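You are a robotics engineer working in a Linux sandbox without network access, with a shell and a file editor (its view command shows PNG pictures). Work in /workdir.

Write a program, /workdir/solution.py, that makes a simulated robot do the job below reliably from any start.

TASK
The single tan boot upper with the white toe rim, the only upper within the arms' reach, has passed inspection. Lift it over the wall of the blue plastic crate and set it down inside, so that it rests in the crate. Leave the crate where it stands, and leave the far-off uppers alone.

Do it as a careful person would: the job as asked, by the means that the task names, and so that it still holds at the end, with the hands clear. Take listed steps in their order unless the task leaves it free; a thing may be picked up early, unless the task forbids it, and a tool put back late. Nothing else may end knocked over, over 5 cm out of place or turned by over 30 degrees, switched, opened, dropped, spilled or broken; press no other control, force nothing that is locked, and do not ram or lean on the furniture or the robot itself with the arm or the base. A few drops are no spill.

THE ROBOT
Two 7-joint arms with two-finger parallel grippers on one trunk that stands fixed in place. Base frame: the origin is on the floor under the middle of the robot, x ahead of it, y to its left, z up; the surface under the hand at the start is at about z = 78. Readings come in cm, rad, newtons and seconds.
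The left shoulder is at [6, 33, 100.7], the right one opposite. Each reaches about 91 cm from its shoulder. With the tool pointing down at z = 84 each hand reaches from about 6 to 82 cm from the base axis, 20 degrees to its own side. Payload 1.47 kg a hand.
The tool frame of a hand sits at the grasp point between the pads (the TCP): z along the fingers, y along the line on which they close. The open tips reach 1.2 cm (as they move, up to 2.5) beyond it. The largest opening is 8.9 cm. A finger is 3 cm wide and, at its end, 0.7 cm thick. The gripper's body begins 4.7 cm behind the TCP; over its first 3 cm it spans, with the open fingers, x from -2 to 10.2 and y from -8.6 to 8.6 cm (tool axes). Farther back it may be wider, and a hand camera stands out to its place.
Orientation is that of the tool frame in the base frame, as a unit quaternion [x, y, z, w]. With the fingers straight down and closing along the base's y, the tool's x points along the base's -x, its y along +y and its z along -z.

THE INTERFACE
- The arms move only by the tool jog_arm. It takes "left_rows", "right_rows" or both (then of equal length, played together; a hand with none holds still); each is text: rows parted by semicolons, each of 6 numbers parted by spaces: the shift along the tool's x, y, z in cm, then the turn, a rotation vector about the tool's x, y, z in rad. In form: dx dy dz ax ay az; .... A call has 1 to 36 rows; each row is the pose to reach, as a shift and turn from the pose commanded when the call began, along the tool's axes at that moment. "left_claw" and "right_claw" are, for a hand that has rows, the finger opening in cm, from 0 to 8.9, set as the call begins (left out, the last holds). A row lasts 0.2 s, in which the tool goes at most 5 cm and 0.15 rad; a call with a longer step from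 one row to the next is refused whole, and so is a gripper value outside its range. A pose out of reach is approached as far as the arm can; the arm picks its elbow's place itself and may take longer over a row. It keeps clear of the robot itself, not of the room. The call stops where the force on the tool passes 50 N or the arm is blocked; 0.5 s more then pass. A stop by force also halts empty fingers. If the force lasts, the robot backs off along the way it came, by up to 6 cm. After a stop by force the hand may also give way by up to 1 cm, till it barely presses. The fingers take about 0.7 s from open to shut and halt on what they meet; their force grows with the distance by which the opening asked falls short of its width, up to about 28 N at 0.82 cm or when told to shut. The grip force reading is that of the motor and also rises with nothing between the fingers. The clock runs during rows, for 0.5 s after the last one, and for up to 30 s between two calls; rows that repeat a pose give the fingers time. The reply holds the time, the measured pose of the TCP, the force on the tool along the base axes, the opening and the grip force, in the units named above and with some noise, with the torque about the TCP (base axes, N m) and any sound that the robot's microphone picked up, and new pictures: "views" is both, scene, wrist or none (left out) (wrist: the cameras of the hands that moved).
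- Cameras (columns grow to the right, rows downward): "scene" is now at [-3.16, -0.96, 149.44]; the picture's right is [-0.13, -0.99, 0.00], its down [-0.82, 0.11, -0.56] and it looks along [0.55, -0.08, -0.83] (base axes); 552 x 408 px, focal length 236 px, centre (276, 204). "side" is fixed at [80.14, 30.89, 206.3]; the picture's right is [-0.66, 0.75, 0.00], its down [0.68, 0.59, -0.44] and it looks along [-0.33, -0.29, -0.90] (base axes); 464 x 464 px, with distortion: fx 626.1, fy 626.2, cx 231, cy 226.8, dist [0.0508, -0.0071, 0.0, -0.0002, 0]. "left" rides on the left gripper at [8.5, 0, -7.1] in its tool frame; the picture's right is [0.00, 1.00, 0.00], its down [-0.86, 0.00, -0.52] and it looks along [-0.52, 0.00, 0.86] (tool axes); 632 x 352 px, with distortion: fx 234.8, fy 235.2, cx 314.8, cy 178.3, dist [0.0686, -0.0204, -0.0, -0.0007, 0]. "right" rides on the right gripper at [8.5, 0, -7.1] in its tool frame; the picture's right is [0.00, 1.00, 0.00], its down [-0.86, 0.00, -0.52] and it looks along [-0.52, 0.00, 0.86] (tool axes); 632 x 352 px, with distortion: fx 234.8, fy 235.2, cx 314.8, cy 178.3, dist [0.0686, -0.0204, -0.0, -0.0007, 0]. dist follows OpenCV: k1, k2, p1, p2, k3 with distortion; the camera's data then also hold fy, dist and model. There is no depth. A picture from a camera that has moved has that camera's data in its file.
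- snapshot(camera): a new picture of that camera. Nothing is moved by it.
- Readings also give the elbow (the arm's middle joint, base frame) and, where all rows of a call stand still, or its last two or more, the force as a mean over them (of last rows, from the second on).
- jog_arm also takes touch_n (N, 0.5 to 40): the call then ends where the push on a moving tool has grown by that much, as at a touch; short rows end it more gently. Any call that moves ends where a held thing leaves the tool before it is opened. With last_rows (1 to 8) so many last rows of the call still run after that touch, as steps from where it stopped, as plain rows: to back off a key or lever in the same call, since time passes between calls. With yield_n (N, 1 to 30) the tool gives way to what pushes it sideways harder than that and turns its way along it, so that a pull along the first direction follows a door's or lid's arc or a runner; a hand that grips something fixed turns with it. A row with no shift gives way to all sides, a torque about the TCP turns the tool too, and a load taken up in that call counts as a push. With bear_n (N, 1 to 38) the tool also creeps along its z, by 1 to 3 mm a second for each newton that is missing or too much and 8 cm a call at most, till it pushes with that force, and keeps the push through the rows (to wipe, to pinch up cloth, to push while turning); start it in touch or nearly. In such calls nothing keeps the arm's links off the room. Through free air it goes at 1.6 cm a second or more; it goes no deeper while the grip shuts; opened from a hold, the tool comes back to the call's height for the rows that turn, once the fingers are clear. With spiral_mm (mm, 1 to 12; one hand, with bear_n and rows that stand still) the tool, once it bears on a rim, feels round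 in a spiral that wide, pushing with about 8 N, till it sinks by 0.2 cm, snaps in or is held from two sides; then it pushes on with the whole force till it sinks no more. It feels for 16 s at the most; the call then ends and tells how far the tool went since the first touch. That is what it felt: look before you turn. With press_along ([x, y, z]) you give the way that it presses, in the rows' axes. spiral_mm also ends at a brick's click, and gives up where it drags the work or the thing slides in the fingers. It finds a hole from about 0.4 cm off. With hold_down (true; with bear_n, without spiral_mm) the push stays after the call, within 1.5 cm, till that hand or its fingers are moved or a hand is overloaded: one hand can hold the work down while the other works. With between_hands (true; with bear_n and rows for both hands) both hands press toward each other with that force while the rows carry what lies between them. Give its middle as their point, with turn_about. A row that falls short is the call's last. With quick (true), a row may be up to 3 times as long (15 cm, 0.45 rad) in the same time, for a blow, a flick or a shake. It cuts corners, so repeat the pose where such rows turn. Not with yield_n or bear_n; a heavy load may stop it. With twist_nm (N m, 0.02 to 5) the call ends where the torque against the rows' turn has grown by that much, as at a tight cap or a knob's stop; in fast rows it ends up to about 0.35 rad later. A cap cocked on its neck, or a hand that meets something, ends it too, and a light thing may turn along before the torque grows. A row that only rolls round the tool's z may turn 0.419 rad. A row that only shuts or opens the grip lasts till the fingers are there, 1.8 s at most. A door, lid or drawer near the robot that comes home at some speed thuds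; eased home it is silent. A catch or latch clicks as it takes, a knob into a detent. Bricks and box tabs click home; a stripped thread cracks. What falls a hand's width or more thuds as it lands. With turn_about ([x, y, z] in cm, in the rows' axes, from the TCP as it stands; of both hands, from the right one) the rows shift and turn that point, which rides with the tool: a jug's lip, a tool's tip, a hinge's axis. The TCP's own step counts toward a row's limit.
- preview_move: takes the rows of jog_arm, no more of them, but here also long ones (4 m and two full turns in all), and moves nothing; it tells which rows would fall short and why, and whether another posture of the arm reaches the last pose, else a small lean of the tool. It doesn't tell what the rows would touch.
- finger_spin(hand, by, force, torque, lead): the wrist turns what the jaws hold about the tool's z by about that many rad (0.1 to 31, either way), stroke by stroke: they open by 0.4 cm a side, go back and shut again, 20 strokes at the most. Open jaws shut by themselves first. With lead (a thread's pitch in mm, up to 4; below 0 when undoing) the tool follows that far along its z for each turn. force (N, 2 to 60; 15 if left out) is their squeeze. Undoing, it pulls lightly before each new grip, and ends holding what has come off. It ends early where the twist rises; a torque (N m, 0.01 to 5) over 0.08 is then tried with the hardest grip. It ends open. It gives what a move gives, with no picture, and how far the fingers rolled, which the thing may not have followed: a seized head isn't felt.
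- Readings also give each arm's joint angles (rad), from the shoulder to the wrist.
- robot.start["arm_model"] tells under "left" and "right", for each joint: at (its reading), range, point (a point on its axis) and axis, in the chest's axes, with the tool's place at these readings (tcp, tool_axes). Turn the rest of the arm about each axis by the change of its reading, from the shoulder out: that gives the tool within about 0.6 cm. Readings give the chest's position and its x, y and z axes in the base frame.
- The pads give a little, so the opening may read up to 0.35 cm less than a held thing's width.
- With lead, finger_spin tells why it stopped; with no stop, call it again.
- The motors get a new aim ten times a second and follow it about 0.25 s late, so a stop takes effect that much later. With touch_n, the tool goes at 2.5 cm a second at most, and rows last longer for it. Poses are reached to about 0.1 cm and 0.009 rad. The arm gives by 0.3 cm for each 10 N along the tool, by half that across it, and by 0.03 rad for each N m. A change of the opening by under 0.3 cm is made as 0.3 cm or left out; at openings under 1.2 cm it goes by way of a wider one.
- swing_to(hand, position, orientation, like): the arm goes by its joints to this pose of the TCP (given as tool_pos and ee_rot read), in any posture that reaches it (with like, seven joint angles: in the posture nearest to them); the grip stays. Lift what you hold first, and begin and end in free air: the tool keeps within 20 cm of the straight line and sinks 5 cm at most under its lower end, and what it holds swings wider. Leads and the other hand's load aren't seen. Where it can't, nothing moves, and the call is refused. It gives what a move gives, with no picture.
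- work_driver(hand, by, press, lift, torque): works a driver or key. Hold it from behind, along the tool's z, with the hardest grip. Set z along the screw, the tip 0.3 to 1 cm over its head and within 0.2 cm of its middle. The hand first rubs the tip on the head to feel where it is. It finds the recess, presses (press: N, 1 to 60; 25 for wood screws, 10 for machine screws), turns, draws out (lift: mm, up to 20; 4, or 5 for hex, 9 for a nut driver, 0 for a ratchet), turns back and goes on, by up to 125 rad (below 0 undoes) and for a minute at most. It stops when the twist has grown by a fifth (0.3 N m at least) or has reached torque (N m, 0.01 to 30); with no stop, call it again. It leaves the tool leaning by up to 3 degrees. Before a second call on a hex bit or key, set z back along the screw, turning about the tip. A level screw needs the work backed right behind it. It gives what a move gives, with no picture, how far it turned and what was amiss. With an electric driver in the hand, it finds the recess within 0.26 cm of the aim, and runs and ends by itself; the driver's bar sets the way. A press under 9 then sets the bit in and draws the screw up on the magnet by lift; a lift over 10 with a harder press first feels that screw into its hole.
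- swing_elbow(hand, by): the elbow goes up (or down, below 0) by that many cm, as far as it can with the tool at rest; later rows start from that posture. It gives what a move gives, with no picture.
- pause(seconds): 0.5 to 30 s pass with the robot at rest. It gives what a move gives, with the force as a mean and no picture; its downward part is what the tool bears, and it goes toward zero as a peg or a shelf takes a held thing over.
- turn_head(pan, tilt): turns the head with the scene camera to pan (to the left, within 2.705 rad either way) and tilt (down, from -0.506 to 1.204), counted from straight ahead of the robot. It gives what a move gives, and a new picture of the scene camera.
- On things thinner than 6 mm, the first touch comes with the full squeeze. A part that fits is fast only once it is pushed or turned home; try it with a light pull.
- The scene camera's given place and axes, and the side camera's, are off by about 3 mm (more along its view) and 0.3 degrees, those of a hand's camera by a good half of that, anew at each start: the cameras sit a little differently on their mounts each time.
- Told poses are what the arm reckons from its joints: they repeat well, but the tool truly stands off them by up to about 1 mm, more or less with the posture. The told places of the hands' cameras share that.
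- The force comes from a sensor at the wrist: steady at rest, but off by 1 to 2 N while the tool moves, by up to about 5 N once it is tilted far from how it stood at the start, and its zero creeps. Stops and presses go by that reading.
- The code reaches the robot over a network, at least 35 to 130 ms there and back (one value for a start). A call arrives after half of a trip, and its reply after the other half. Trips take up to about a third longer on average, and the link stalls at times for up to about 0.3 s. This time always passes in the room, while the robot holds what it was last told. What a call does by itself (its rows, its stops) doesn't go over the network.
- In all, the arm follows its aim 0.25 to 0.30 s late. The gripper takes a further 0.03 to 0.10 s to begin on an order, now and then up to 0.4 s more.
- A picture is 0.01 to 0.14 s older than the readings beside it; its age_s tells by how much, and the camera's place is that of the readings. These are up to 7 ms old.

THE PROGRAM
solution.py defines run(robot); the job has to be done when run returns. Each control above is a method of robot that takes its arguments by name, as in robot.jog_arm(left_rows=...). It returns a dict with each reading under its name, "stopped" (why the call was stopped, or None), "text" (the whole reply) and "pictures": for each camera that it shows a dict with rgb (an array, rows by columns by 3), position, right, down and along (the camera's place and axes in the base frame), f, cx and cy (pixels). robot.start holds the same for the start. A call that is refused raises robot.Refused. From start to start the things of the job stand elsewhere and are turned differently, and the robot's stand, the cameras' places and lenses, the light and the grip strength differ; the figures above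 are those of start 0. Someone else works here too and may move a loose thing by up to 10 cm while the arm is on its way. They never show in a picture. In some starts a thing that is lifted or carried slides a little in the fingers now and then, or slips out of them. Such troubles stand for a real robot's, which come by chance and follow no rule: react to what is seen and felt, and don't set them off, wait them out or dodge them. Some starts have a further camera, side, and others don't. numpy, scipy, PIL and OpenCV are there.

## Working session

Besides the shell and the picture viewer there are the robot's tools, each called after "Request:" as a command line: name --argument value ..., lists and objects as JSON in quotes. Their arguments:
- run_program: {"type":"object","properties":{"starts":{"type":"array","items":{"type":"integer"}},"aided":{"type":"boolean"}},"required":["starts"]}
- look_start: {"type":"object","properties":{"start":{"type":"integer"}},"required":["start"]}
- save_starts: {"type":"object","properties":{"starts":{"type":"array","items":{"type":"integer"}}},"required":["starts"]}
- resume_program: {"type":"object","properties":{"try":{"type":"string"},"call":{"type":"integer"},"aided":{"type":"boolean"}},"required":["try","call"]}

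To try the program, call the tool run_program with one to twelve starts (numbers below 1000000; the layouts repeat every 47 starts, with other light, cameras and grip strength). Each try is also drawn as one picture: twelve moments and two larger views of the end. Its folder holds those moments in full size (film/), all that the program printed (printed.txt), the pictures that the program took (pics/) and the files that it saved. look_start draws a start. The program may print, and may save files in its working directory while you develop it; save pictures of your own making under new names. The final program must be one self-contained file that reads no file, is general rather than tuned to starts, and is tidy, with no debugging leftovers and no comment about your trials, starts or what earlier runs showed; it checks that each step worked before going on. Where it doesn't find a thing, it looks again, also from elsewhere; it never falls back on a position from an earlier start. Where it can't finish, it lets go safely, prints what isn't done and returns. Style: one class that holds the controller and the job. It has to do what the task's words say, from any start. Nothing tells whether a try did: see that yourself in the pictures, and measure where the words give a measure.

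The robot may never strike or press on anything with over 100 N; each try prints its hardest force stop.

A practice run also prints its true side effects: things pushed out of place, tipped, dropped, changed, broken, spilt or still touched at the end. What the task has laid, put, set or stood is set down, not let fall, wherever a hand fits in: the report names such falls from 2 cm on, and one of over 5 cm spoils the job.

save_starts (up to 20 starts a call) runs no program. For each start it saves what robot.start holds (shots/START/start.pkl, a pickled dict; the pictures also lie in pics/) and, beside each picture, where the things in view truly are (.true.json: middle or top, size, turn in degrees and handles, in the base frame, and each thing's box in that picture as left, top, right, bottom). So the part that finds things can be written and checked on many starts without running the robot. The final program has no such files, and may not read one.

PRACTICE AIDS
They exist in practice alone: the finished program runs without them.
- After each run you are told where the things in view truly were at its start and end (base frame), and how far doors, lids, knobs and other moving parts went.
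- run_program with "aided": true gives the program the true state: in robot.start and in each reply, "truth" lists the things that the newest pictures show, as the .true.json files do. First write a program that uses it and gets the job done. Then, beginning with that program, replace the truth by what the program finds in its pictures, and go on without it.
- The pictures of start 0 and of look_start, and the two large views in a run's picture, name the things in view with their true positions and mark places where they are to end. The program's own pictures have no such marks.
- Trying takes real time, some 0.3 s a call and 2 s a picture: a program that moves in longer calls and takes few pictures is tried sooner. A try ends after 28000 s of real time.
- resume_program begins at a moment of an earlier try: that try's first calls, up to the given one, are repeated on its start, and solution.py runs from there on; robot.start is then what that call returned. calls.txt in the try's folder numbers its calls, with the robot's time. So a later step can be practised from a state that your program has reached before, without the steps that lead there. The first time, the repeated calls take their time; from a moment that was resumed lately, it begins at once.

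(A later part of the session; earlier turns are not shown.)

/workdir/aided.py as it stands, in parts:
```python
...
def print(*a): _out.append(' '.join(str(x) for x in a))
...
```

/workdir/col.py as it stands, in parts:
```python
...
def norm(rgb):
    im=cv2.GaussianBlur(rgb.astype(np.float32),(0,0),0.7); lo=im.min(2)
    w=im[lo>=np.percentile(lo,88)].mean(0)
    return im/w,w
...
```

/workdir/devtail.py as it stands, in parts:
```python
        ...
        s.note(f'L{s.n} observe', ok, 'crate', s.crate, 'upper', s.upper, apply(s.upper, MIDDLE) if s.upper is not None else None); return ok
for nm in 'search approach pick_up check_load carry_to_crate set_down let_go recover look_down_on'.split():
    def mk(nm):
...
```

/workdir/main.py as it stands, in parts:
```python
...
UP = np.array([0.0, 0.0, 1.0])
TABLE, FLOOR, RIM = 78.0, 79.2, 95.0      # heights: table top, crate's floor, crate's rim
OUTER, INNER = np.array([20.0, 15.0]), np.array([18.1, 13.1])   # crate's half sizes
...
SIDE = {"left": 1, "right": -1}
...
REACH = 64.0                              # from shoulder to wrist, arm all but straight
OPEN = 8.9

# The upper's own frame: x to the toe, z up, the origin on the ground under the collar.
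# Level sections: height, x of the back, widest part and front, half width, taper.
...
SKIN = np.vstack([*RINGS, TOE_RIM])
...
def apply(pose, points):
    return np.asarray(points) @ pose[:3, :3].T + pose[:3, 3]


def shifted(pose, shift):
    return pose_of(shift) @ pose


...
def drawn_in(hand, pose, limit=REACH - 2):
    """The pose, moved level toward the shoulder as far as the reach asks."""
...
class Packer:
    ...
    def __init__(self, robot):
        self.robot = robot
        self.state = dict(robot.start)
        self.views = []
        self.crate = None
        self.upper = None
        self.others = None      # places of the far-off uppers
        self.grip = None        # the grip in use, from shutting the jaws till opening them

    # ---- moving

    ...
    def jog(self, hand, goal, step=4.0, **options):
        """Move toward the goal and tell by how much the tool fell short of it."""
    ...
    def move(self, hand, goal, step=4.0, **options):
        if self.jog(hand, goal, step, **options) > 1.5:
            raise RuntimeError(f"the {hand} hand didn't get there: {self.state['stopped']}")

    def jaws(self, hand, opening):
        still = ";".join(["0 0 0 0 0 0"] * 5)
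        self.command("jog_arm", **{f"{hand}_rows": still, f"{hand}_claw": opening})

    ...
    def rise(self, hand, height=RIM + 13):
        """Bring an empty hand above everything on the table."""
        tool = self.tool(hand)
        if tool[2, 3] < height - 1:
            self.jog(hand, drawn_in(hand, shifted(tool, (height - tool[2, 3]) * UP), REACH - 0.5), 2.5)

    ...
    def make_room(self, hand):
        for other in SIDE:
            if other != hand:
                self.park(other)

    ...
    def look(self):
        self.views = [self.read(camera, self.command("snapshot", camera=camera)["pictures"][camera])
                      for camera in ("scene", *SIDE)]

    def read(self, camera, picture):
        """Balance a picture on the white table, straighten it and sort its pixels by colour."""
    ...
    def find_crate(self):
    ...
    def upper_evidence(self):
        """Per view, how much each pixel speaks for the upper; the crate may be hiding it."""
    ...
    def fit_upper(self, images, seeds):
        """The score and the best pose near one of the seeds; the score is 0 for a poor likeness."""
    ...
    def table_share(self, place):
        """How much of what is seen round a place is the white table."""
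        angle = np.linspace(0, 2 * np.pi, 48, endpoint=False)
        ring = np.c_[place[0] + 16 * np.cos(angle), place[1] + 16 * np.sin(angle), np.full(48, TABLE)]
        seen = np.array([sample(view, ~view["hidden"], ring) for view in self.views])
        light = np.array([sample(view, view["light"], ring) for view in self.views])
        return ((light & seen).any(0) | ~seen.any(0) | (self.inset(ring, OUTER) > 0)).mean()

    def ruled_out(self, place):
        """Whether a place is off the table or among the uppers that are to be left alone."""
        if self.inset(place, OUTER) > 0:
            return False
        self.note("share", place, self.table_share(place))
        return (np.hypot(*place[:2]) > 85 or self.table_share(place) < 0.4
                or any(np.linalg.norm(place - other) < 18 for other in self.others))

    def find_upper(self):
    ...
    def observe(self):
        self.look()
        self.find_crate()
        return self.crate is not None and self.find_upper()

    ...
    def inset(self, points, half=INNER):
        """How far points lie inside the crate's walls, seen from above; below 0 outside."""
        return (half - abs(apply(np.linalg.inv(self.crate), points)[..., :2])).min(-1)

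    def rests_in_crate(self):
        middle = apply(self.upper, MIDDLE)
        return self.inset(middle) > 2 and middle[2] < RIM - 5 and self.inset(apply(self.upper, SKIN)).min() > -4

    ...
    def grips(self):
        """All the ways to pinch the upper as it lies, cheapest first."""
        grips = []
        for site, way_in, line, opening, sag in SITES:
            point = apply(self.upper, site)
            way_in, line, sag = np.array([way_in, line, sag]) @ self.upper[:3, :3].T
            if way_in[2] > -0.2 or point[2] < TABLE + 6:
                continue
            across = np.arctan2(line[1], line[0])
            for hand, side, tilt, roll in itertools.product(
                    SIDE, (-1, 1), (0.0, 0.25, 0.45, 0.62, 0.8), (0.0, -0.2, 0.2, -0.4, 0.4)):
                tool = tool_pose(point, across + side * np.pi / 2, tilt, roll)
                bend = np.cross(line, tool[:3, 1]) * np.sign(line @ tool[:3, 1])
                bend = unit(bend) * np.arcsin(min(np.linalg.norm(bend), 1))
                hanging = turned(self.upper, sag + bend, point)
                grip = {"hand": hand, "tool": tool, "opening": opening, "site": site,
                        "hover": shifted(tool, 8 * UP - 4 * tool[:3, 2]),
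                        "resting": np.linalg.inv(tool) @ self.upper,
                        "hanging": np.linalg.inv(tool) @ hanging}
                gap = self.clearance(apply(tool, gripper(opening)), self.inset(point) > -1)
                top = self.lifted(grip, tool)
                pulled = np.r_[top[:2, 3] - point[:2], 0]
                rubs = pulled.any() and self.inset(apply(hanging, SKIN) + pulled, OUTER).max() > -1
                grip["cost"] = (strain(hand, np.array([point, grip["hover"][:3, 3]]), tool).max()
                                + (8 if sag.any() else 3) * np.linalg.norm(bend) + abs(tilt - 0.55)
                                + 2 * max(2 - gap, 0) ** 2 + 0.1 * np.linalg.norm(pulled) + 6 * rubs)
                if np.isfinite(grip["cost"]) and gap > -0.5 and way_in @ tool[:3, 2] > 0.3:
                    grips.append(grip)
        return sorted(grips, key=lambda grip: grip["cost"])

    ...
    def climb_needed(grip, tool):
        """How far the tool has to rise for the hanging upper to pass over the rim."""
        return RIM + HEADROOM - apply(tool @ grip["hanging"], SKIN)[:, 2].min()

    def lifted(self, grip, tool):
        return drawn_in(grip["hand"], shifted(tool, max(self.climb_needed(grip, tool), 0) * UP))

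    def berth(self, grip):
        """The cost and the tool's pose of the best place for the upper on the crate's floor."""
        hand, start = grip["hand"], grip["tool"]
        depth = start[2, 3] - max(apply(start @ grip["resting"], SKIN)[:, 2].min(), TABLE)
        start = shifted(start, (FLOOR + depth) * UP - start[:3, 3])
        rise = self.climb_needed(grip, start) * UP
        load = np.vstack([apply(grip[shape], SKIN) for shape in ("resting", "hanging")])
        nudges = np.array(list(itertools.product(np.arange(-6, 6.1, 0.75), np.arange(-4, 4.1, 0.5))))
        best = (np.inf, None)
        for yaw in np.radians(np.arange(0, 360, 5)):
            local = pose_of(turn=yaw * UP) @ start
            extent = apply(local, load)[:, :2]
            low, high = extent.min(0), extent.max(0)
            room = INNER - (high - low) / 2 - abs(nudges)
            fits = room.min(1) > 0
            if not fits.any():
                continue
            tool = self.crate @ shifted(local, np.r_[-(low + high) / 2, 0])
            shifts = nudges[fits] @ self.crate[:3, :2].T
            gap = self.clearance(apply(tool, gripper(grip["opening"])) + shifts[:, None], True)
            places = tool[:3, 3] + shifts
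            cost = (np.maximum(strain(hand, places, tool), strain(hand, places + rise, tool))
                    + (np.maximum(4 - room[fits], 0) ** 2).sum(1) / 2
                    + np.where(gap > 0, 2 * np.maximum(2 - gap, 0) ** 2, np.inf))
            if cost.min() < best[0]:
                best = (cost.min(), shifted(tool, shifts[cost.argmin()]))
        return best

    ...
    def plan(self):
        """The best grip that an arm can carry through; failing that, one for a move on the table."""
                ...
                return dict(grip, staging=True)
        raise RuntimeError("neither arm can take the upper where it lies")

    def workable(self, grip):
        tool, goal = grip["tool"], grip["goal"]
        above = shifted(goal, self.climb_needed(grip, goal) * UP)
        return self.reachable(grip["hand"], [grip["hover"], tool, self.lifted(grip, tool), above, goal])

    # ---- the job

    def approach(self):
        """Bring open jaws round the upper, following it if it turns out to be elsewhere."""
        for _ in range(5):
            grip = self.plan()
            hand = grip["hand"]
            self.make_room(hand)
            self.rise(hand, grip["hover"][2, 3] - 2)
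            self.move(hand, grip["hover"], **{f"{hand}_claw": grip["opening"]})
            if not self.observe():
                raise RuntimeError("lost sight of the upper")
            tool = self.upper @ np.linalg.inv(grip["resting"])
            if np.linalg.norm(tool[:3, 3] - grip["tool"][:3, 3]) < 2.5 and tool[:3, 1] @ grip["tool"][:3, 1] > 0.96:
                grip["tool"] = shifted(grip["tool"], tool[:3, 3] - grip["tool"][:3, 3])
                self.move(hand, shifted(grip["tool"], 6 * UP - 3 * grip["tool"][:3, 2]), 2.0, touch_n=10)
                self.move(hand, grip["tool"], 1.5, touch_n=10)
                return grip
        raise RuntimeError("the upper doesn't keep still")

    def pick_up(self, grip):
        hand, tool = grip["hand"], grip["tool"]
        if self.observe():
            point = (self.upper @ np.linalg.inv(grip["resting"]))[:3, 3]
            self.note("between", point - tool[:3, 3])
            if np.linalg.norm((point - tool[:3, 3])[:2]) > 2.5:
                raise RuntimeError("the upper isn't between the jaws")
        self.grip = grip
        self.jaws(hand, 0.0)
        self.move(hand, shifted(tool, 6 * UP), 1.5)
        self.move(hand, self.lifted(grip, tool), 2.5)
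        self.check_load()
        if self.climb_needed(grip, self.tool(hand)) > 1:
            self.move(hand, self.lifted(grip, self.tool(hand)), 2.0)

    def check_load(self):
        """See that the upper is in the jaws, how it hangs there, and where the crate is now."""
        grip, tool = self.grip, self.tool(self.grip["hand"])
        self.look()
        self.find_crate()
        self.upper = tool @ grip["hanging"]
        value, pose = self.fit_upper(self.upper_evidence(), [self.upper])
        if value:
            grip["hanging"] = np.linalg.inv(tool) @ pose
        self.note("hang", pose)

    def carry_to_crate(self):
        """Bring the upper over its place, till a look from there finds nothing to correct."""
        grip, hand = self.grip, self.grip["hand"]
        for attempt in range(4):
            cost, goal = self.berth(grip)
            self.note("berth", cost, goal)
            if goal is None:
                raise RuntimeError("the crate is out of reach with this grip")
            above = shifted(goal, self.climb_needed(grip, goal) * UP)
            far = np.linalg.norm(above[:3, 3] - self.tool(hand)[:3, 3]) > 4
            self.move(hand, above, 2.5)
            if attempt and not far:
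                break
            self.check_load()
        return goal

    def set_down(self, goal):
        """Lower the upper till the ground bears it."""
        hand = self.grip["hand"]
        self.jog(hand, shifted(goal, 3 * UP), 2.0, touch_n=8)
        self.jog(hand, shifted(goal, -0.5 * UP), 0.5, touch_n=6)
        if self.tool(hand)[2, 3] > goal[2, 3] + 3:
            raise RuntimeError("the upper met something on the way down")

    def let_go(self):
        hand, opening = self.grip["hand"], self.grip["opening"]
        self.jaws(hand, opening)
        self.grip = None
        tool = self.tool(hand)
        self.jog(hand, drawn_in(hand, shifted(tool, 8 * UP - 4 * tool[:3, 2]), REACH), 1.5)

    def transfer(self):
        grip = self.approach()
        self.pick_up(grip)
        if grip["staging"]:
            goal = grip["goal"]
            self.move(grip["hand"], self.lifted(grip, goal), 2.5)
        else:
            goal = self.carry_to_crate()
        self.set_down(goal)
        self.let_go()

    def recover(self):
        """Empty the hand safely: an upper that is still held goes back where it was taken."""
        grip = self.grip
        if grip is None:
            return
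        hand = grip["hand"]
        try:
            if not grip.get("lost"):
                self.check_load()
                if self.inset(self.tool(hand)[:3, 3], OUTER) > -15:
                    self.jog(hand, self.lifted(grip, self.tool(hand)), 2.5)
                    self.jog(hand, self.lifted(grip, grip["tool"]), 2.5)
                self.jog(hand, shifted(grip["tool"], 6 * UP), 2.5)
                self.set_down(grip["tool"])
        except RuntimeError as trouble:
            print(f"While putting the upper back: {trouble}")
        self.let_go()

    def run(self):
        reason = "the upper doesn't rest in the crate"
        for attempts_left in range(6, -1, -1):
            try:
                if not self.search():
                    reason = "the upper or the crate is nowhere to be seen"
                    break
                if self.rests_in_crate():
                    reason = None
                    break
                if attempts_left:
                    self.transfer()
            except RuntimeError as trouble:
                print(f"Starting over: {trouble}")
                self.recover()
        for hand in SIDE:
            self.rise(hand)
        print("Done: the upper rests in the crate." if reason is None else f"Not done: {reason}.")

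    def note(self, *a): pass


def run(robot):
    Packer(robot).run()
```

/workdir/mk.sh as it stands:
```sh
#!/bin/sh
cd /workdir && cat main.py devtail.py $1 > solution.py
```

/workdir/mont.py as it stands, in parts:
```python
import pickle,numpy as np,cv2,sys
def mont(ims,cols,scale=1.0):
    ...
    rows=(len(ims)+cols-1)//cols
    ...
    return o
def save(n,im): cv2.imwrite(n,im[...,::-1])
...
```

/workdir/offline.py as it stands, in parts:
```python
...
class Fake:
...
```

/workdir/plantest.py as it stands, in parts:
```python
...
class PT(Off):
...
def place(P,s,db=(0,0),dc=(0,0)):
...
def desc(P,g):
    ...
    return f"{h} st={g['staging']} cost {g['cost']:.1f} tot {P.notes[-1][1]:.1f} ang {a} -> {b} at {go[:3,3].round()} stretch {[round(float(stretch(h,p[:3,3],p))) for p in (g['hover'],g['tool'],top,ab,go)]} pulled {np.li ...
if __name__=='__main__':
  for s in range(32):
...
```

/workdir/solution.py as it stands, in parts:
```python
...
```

```bash
cd /workdir && python3 - <<'E'
s=open('main.py').read()
s=s.replace('''        self.note("share", place, self.table_share(place))
        return (np.hypot(*place[:2]) > 85 or self.table_share(place) < 0.4
                or any(np.linalg.norm(place - other) < 18 for other in self.others))
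''','''        return (place[0] < 28 or np.hypot(*place[:2]) > 85 or self.table_share(place) < 0.5
                or any(np.linalg.norm(place - other) < 25 for other in self.others))
''')
s=s.replace('''        self.grip = None        # the grip in use, from shutting the jaws till opening them
''','''        self.grip = None        # the grip in use, from shutting the jaws till opening them
        self.turns = dict.fromkeys(SIDE, 0)     # how often each hand has gone for the upper
''')
s=s.replace('''+ 0.1 * np.linalg.norm(pulled) + 6 * rubs)''','''+ 0.1 * np.linalg.norm(pulled) + 6 * rubs
                                + 0.5 * self.turns[hand])''')
s=s.replace('''                    + np.where(gap > 0, 2 * np.maximum(2 - gap, 0) ** 2, np.inf))
''','''                    + np.where(gap > 0, 2 * np.maximum(2 - gap, 0) ** 2, np.inf))
            if "goal" in grip:
                cost += 0.1 * np.linalg.norm(places - grip["goal"][:3, 3], axis=1)
''')
a=s.index("    # ---- the job"); b=s.index("    def run(self)")
s=s[:a]+'''    # ---- the job

    def approach(self):
        """Bring open jaws round the upper, following it if it turns out to be elsewhere."""
        for _ in range(5):
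            grip = self.plan()
            hand = grip["hand"]
            self.turns[hand] += 1
            self.make_room(hand)
            self.rise(hand, grip["hover"][2, 3] - 2)
            self.move(hand, grip["hover"], **{f"{hand}_claw": grip["opening"]})
            shift = self.drift(grip)
            if np.linalg.norm(shift) < 2.5:
                tool = grip["tool"] = shifted(grip["tool"], shift)
                self.move(hand, shifted(tool, 6 * UP - 3 * tool[:3, 2]), 2.0, touch_n=10)
                self.move(hand, tool, 1.5, touch_n=10)
                if np.linalg.norm(self.drift(grip)[:2]) < 2.5:
                    return grip
                self.withdraw(hand)
                self.drift(grip)
        raise RuntimeError("the upper doesn't keep still")

    def drift(self, grip):
        """Look again and tell how far the place to pinch is from where the grip has it."""
        if not self.observe() or self.rests_in_crate():
            raise RuntimeError("the upper isn't where it was")
        tool = self.upper @ np.linalg.inv(grip["resting"])
        aligned = tool[:3, 1] @ grip["tool"][:3, 1] > 0.95
        return tool[:3, 3] - grip["tool"][:3, 3] if aligned else np.full(3, np.inf)

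    def withdraw(self, hand):
        tool = self.tool(hand)
        self.jog(hand, drawn_in(hand, shifted(tool, 8 * UP - 4 * tool[:3, 2]), REACH), 1.5)

    def holding(self):
        return LEATHER[0] < self.state[f"{self.grip['hand']}_opening"] < LEATHER[1]

    def pick_up(self, grip):
        hand, tool = grip["hand"], grip["tool"]
        self.grip = grip
        self.jaws(hand, 0.0)
        if not self.holding():
            raise RuntimeError("the jaws missed the upper")
        self.move(hand, shifted(tool, 6 * UP), 1.5)
        self.move(hand, self.lifted(grip, tool), 2.5)
        self.check_load()

    def check_load(self):
        """See that the upper is in the jaws, how it hangs there, and where the crate is now."""
        if not self.holding():
            raise RuntimeError("the upper has slipped out")
        grip, tool = self.grip, self.tool(self.grip["hand"])
        self.look()
        self.find_crate()
        self.upper = tool @ grip["hanging"]
        value, pose = self.fit_upper(self.upper_evidence(), [self.upper])
        if value:
            grip["hanging"] = np.linalg.inv(tool) @ pose
        self.note("hang", pose)

    def carry_over(self, goal):
        """Take the upper to above the goal, higher than the rim all the way."""
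        grip, hand = self.grip, self.grip["hand"]
        if self.climb_needed(grip, self.tool(hand)) > 1:
            self.move(hand, self.lifted(grip, self.tool(hand)), 2.0)
        self.move(hand, self.lifted(grip, goal), 2.5)

    def lower(self, goal):
        """Lower the upper till something bears it, and tell whether that is the ground."""
        hand = self.grip["hand"]
        self.jog(hand, shifted(goal, -1.2 * UP), 0.8, touch_n=5)
        return apply(self.tool(hand) @ self.grip["hanging"], SKIN)[:, 2].min() < FLOOR + 3

    def put_in_crate(self):
        """Bring the upper over its place, and lower it once a look from there agrees."""
        grip = self.grip
        for attempt in range(6):
            cost, goal = self.berth(grip)
            self.note("berth", cost, goal)
            if goal is None:
                raise RuntimeError("the crate is out of reach with this grip")
            there = np.linalg.norm((goal - self.tool(grip["hand"]))[:2, 3]) < 4
            grip["goal"] = goal
            self.carry_over(goal)
            if attempt and there:
                if self.lower(goal):
                    return
                self.carry_over(goal)
            self.check_load()
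        raise RuntimeError("the upper doesn't go down into the crate")

    def put_on_table(self, goal):
        if np.linalg.norm((goal - self.tool(self.grip["hand"]))[:2, 3]) > 2:
            self.carry_over(goal)
            self.move(self.grip["hand"], shifted(goal, 6 * UP), 2.0)
        if not self.lower(goal):
            raise RuntimeError("the upper met something on the way down")

    def let_go(self):
        grip, self.grip = self.grip, None
        self.upper = self.tool(grip["hand"]) @ grip["resting"]
        self.jaws(grip["hand"], grip["opening"])
        self.withdraw(grip["hand"])

    def transfer(self):
        grip = self.approach()
        self.pick_up(grip)
        if grip["staging"]:
            self.put_on_table(grip["goal"])
        else:
            self.put_in_crate()
        self.let_go()

    def recover(self):
        """Empty the hand safely: an upper that is still held goes back where it was taken."""
        if self.grip is None:
            return
        try:
            if self.holding():
                self.put_on_table(self.grip["tool"])
        except RuntimeError as trouble:
            print(f"While putting the upper back: {trouble}")
        self.let_go()

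'''+s[b:]
s=s.replace('''OPEN = 8.9
''','''OPEN = 8.9
LEATHER = (0.06, 1.6)                     # what shut jaws read with the upper between them
''')
open('main.py','w').write(s)
s=open('devtail.py').read()
s=s.replace("carry_to_crate set_down","put_in_crate put_on_table lower")
open('devtail.py','w').write(s)
E
cat > plantest2.py <<'E'
from plantest import *
from multiprocessing import Pool
def one(a):
    s,db,dc=a
    P=PT(Fake()); place(P,s,db,dc); P.views=[]
    if P.inset(apply(P.upper,SKIN),OUTER).max()>-0.5: return None
    try:
        g=P.plan(); return (s,db,dc,g['staging'],P.notes[-1][1],desc(P,g))
    except Exception as e: return (s,db,dc,'FAIL',np.inf,repr(e))
if __name__=='__main__':
    mv=[(10,0),(7,-7),(0,-10),(-7,-7),(-10,0),(7,7)]
    jobs=[(s,m,(0,0)) for s in range(32) for m in mv]+[(s,(0,0),m) for s in range(32) for m in [(10,0),(7,7),(0,10),(0,-10),(-7,-7)]]
    R=[r for r in Pool().map(one,jobs) if r]
    print(len(R),sum(r[3] is True for r in R),sum(r[3]=='FAIL' for r in R),np.percentile([min(r[4],99) for r in R],[50,75,90,95]))
    for r in R:
        if r[3] or r[4]>12: print(r[:4],r[5][:150])
E
nproc; time python3 plantest2.py
```

```text
2
337 0 0 [0.95520099 2.88955356 5.1197545  7.783676  ]
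(4, (0, 0), (10, 0), False) left st=False cost 3.6 tot 12.1 ang [-104.   46.   23.] -> [-71.  46.  23.] at [82.  4. 92.] stretch [53, 55, 60, 63, 59] pulled 0 ins 0.8 0.8 gap 2.3
(20, (0, 0), (10, 0), False) right st=False cost 2.3 tot 24.5 ang [ 77.  46. -11.] -> [ 40.  46. -11.] at [83. -5. 92.] stretch [35, 31, 41, 64, 59] pulled 0 ins 1.1 0.3 gap 0.0 t
real	3m11.124s
user	6m9.322s
sys	0m0.245s
```

```bash
cd /workdir && ./mk.sh && python3 -c "import solution" && grep -n "def " main.py | wc -l && sed -n '/def plan(self)/,/def workable/p' main.py && sed -n '/    def run(self)/,$p' main.py && ls runs | tail -5
```

```text
73
    def plan(self):
        """The best grip that an arm can carry through; failing that, one for a move on the table."""
        grips, totals = self.grips(), []
        for grip in grips:
            if len(totals) >= 8 and grip["cost"] > sorted(total for total, _ in totals)[7]:
                break
            cost, grip["goal"] = self.berth(grip)
            totals.append((grip["cost"] + cost, grip))
        for total, grip in sorted(totals, key=lambda entry: entry[0])[:8]:
            self.note("plan", total, grip)
            if np.isfinite(total) and self.workable(grip):
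                return dict(grip, staging=False)
        for grip in grips[:4]:
            grip["goal"] = self.staging_place(grip)
            if grip["goal"] is not None and self.workable(grip):
                return dict(grip, staging=True)
        raise RuntimeError("neither arm can take the upper where it lies")

    def workable(self, grip):
    def run(self):
        reason = "the upper doesn't rest in the crate"
        for attempts_left in range(6, -1, -1):
            try:
                if not self.search():
                    reason = "the upper or the crate is nowhere to be seen"
                    break
                if self.rests_in_crate():
                    reason = None
                    break
                if attempts_left:
                    self.transfer()
            except RuntimeError as trouble:
                print(f"Starting over: {trouble}")
                self.recover()
        for hand in SIDE:
            self.rise(hand)
        print("Done: the upper rests in the crate." if reason is None else f"Not done: {reason}.")

    def note(self, *a): pass


def run(robot):
    Packer(robot).run()
009_start2
010_start0
010_start15
010_start51
011_start19
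```

Request:
resume_program --try "runs/006_start5" --call 35

```text
start 5: the program ran to its end; ended at 100 s after 39 calls; force stops 0; side effects: none; picture: runs/012_start5/film.png
truly, at the start (base frame, cm): single boot upper from beside the counter middle [44.1, -28.5, 84.6]; pass crate top [71.6, 20.7, 79.2], turned 68.0 degrees; zero key middle [62.8, -23.9, 83.1], slid to -0.0 (shut 0.0, open 0.5); count key middle [62.9, -21.9, 83.1], slid to -0.0 (shut 0.0, open 0.5); plastic crate middle [71.6, 20.7, 86.5], turned 68.0 degrees; tally counter middle [62.9, -22.7, 80.4], turned -92.0 degrees; detector test card middle [63.5, -32.7, 78.2], turned -86.0 degrees; suede brush middle [61.0, -47.2, 79.4], turned -84.0 degrees
truly, at the end (base frame, cm): single boot upper from beside the counter middle [73.6, 24.0, 84.0]; pass crate top [71.6, 20.7, 79.2], turned 68.0 degrees; plastic crate middle [71.6, 20.7, 86.5], turned 68.0 degrees
truly, parts that move: zero key slides from 0 (shut) to 5 (open) mm: -0 at the start, -0 to -0 on the way, -0 at the end; count key slides from 0 (shut) to 5 (open) mm: -0 at the start, -0 to -0 on the way, -0 at the end; detector power key slides from 0 (shut) to 2 (open) mm: -0 at the start, -0 to -0 on the way, -0 at the end
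Done: the upper rests in the crate.
```

Request:
resume_program --try "runs/006_start11" --call 35

```text
start 11: the program ran to its end; ended at 108 s after 39 calls; force stops 0; side effects: none; picture: runs/013_start11/film.png
truly, at the start (base frame, cm): single boot upper from beside the counter middle [56.5, -20.1, 84.6]; pass crate top [57.5, 26.8, 79.2], turned 95.0 degrees; plastic crate middle [57.5, 26.8, 86.5], turned 95.0 degrees; zero key middle [74.3, -12.8, 83.1], slid to -0.0 (shut 0.0, open 0.5); count key middle [74.1, -10.8, 83.1], slid to -0.0 (shut 0.0, open 0.5); tally counter middle [74.1, -11.6, 80.4], turned -84.0 degrees; detector test card middle [76.3, -21.4, 78.2], turned -78.0 degrees
truly, at the end (base frame, cm): single boot upper from beside the counter middle [62.5, 24.1, 84.5]; pass crate top [57.5, 26.8, 79.2], turned 95.0 degrees; plastic crate middle [57.5, 26.8, 86.5], turned 95.0 degrees
truly, parts that move: zero key slides from 0 (shut) to 5 (open) mm: -0 at the start, -0 to -0 on the way, -0 at the end; count key slides from 0 (shut) to 5 (open) mm: -0 at the start, -0 to -0 on the way, -0 at the end; detector power key slides from 0 (shut) to 2 (open) mm: -0 at the start, -0 to -0 on the way, -0 at the end
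Done: the upper rests in the crate.
```

Request:
resume_program --try "runs/006_start21" --call 35

```text
start 21: the program ran to its end; ended at 111 s after 39 calls; force stops 0; side effects: none; picture: runs/014_start21/film.png
truly, at the start (base frame, cm): single boot upper from beside the counter middle [46.3, -32.7, 84.6]; pass crate top [62.3, 22.7, 79.2], turned 157.0 degrees; plastic crate middle [62.3, 22.7, 86.5], turned 157.0 degrees; count key middle [65.3, -26.9, 83.1], slid to -0.0 (shut 0.0, open 0.5); zero key middle [65.2, -28.9, 83.1], slid to -0.0 (shut 0.0, open 0.5); tally counter middle [65.3, -27.7, 80.4], turned -95.0 degrees; detector test card middle [65.5, -37.7, 78.2], turned -89.0 degrees
truly, at the end (base frame, cm): single boot upper from beside the counter middle [65.7, 20.2, 84.0]; pass crate top [62.3, 22.7, 79.2], turned 157.0 degrees; plastic crate middle [62.3, 22.7, 86.5], turned 157.0 degrees
truly, parts that move: count key slides from 0 (shut) to 5 (open) mm: -0 at the start, -0 to -0 on the way, -0 at the end; zero key slides from 0 (shut) to 5 (open) mm: -0 at the start, -0 to -0 on the way, -0 at the end; detector power key slides from 0 (shut) to 2 (open) mm: -0 at the start, -0 to -0 on the way, -0 at the end
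Done: the upper rests in the crate.
```

Request:
resume_program --try "runs/006_start26" --call 35

```text
start 26: the program ran to its end; ended at 108 s after 41 calls; force stops 0; side effects: none; picture: runs/015_start26/film.png
truly, at the start (base frame, cm): single boot upper from beside the counter middle [48.7, -26.0, 84.6]; pass crate top [48.6, 21.9, 79.2], turned 2.0 degrees; detector test card middle [68.5, -27.2, 78.2], turned -77.0 degrees; zero key middle [66.5, -18.6, 83.1], slid to -0.0 (shut 0.0, open 0.5); suede brush middle [68.1, -41.9, 79.4], turned -75.0 degrees; count key middle [66.3, -16.6, 83.1], slid to -0.0 (shut 0.0, open 0.5); tally counter middle [66.3, -17.4, 80.4], turned -83.0 degrees; detector power key middle [78.8, -51.2, 82.9], slid to -0.0 (shut 0.0, open 0.2); needle detector middle [88.9, -34.0, 82.1], turned -83.0 degrees; eraser middle [70.1, -54.7, 78.6], turned -13.0 degrees; plastic crate middle [48.6, 21.9, 86.5], turned 2.0 degrees
truly, at the end (base frame, cm): single boot upper from beside the counter middle [44.5, 18.7, 84.6]; plastic crate middle [48.6, 21.9, 86.5], turned 2.0 degrees
truly, parts that move: zero key slides from 0 (shut) to 5 (open) mm: -0 at the start, -0 to -0 on the way, -0 at the end; count key slides from 0 (shut) to 5 (open) mm: -0 at the start, -0 to -0 on the way, -0 at the end; detector power key slides from 0 (shut) to 2 (open) mm: -0 at the start, -0 to -0 on the way, -0 at the end
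Done: the upper rests in the crate.
```

Request:
resume_program --try "runs/006_start14" --call 35

```text
start 14: the program ran to its end; ended at 82 s after 28 calls; force stops 0; side effects: upper e on the floor; picture: runs/016_start14/film.png
truly, at the start (base frame, cm): single boot upper from beside the counter middle [44.8, -36.2, 84.6]; pass crate top [67.5, 1.7, 79.2], turned 125.0 degrees; count key middle [64.1, -31.0, 83.1], slid to -0.0 (shut 0.0, open 0.5); zero key middle [63.8, -33.0, 83.1], slid to -0.0 (shut 0.0, open 0.5); plastic crate middle [67.5, 1.7, 86.5], turned 125.0 degrees; tally counter middle [64.0, -31.8, 80.4], turned -96.0 degrees; detector test card middle [63.8, -41.9, 78.2], turned -90.0 degrees
truly, at the end (base frame, cm): single boot upper from beside the counter middle [33.0, -25.5, 6.6]; pass crate top [67.5, 1.7, 79.2], turned 125.0 degrees; count key middle [64.1, -31.0, 83.1], slid to -0.0 (shut 0.0, open 0.5); zero key middle [63.8, -33.0, 83.1], slid to -0.0 (shut 0.0, open 0.5); tally counter middle [64.0, -31.8, 80.4], turned -96.0 degrees; plastic crate middle [67.5, 1.7, 86.5], turned 125.0 degrees; detector test card middle [63.8, -41.9, 78.2], turned -90.0 degrees
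truly, parts that move: count key slides from 0 (shut) to 5 (open) mm: -0 at the start, -0 to -0 on the way, -0 at the end; zero key slides from 0 (shut) to 5 (open) mm: -0 at the start, -0 to -0 on the way, -0 at the end; detector power key slides from 0 (shut) to 2 (open) mm: -0 at the start, -0 to -0 on the way, -0 at the end
Not done: the upper or the crate is nowhere to be seen.
```

```bash
cd /workdir && for d in 012_start5 013_start11 014_start21 015_start26; do echo $d; sed -n '/== approach/,/== let_go/p' runs/$d/log.txt | grep -v "^==\|fit\|observe" | cut -c1-135 | awk 'NR<=1||/op 0/||/berth/'; done; python3 - <<'E'
import cv2,numpy as np
from mont import *
ims=[cv2.imread(f'runs/{d}/film.png')[600:,640:,::-1] for d in ['012_start5','013_start11','014_start21','015_start26']]
save('v/e.png',mont(ims,2,0.8))
E
```

```text
012_start5
    plan 3.7 left open7.0 [46.  -6.1 91.2] ypr[-12. -26. 157.] -> [73.5 22.4 92.4] ypr[ 67. -26. 157.]
#16 t65 jog_arm left [46.4 -6.4 91.2] [-12.  26. -23.] F[-0.2 -0.3  0.2] op 0.22 el[  2.  16. 124.]  
#17 t67 jog_arm left [46.3 -6.4 97.3] [-12.  26. -23.] F[-0.4  0.1 -1. ] op 0.22 el[  1.  18. 126.]  
#18 t69 jog_arm left [ 46.6  -6.4 113. ] [-11.  26. -23.] F[-0.1  0.2 -1. ] op 0.22 el[ -0.  19. 126.]  
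    berth 1.1 [72.7 22.6 92.5] ypr[ 66. -26. 157.]
#22 t73 jog_arm left [ 72.8  22.6 112.4] [ 66.  26. -23.] F[ 0.1  0.3 -1.1] op 0.22 el[ 20.  14. 119.]  
    berth 1.1 [72.9 22.7 92.5] ypr[ 61. -26. 157.]
#26 t74 jog_arm left [ 72.9  22.7 112.8] [ 61.  26. -23.] F[ 0.3  0.3 -1.3] op 0.22 el[ 20.  15. 120.]  
#27 t84 jog_arm left [72.7 22.8 91.5] [ 61.  26. -23.] F[-0.7  0.8  2.2] op 0.18 el[ 20.  10. 114.]  
013_start11
    plan 2.0 left open7.0 [63.1 -5.6 91. ] ypr[-22. -26. 157.] -> [58.9 23.4 92.2] ypr[ 52. -26. 157.]
#16 t73 jog_arm left [62.9 -6.3 91. ] [-22.  26. -23.] F[-0.2 -0.1  0.3] op 0.19 el[ 18.  15. 121.]  
#17 t74 jog_arm left [62.7 -6.3 96.9] [-23.  26. -22.] F[-0.1 -0.1 -1.5] op 0.19 el[ 17.  16. 123.]  
#18 t76 jog_arm left [ 62.8  -6.3 113.5] [-22.  26. -23.] F[ 0.1 -0.2 -1.4] op 0.19 el[ 18.  19. 124.]  
    berth 1.0 [59.2 23.6 92.2] ypr[ 53. -26. 157.]
#22 t81 jog_arm left [ 59.1  23.5 112.8] [ 53.  26. -23.] F[-0.2 -0.3 -1.5] op 0.19 el[  5.  17. 126.]  
    berth 0.9 [59.1 22.9 92.2] ypr[ 58. -26. 157.]
#26 t82 jog_arm left [ 59.2  23.  112.8] [ 59.  26. -23.] F[ 0.   0.  -1.4] op 0.19 el[  5.  16. 125.]  
#27 t92 jog_arm left [59.  22.8 91. ] [ 58.  26. -23.] F[-0.4  0.7  1.4] op 0.19 el[  9.  15. 124.]  
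014_start21
    plan 2.4 left open7.0 [45.8 -1.3 90.9] ypr[ -8. -14. 157.] -> [64.3 19.9 92.1] ypr[ 15. -14. 157.]
#16 t77 jog_arm left [46.1 -1.7 90.9] [ -8.  14. -23.] F[-0.3  0.   0.1] op 0.19 el[ 11.  28. 130.]  
#17 t79 jog_arm left [46.1 -1.6 97. ] [ -8.  14. -23.] F[ 0.   0.3 -1.3] op 0.19 el[  9.  31. 130.]  
#18 t81 jog_arm left [ 46.1  -1.8 113.2] [ -8.  14. -23.] F[-0.2  0.2 -1.5] op 0.19 el[  7.  32. 130.]  
    berth 0.5 [64.3 20.2 92.1] ypr[ 15. -14. 157.]
#22 t85 jog_arm left [ 64.3  20.2 112.4] [ 15.  15. -23.] F[-0.7  0.1 -1.8] op 0.19 el[ 14.  31. 129.]  
    berth 0.4 [64.6 19.9 92.1] ypr[ 14. -14. 157.]
#26 t86 jog_arm left [ 64.5  19.9 112.5] [ 14.  14. -23.] F[-0.6  0.3 -0.9] op 0.19 el[ 15.  31. 129.]  
#27 t96 jog_arm left [64.7 20.  91.1] [ 14.  15. -23.] F[-0.5  1.4  2.7] op 0.19 el[ 19.  29. 127.]  
015_start26
    plan 1.9 left open7.0 [50.2 -7.8 91.3] ypr[-15. -14. 157.] -> [45.7 19.7 92.5] ypr[-33. -14. 157.]
#16 t74 jog_arm left [50.8 -8.3 90.4] [-15.  14. -23.] F[-0.3  0.2  0.7] op 0.19 el[ 23.  31. 125.]  
#17 t76 jog_arm left [50.7 -8.4 96.5] [-15.  14. -23.] F[ 0.2  0.2 -1.2] op 0.19 el[ 20.  32. 127.]  
#18 t78 jog_arm left [ 50.9  -8.3 113.2] [-15.  14. -23.] F[ 0.3  0.3 -1.3] op 0.19 el[ 17.  31. 128.]  
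    berth 0.5 [45.7 19.5 91.7] ypr[-34. -14. 157.]
#22 t82 jog_arm left [ 45.7  19.4 112.1] [-34.  15. -23.] F[-0.2  0.1 -1.1] op 0.19 el[  4.  27. 130.]  
    berth 0.3 [45.4 19.8 91.7] ypr[-33. -14. 157.]
#26 t83 jog_arm left [ 45.7  19.4 113.2] [-34.  15. -23.] F[ 0.   0.3 -1. ] op 0.19 el[  4.  28. 130.]  
#27 t84 jog_arm left [ 45.5  19.8 113.1] [-33.  15. -23.] F[ 0.1  0.1 -1. ] op 0.19 el[  4.  27. 130.]  
#28 t93 jog_arm left [45.3 19.9 91.3] [-33.  14. -23.] F[0.6 0.7 1.9] op 0.19 el[  7.  30. 130.]  
#29 t94 jog_arm left [45.4 19.8 90.5] [-32.  14. -23.] F[0.7 0.6 2.7] op 0.19 el[  8.  30. 130.]  
```

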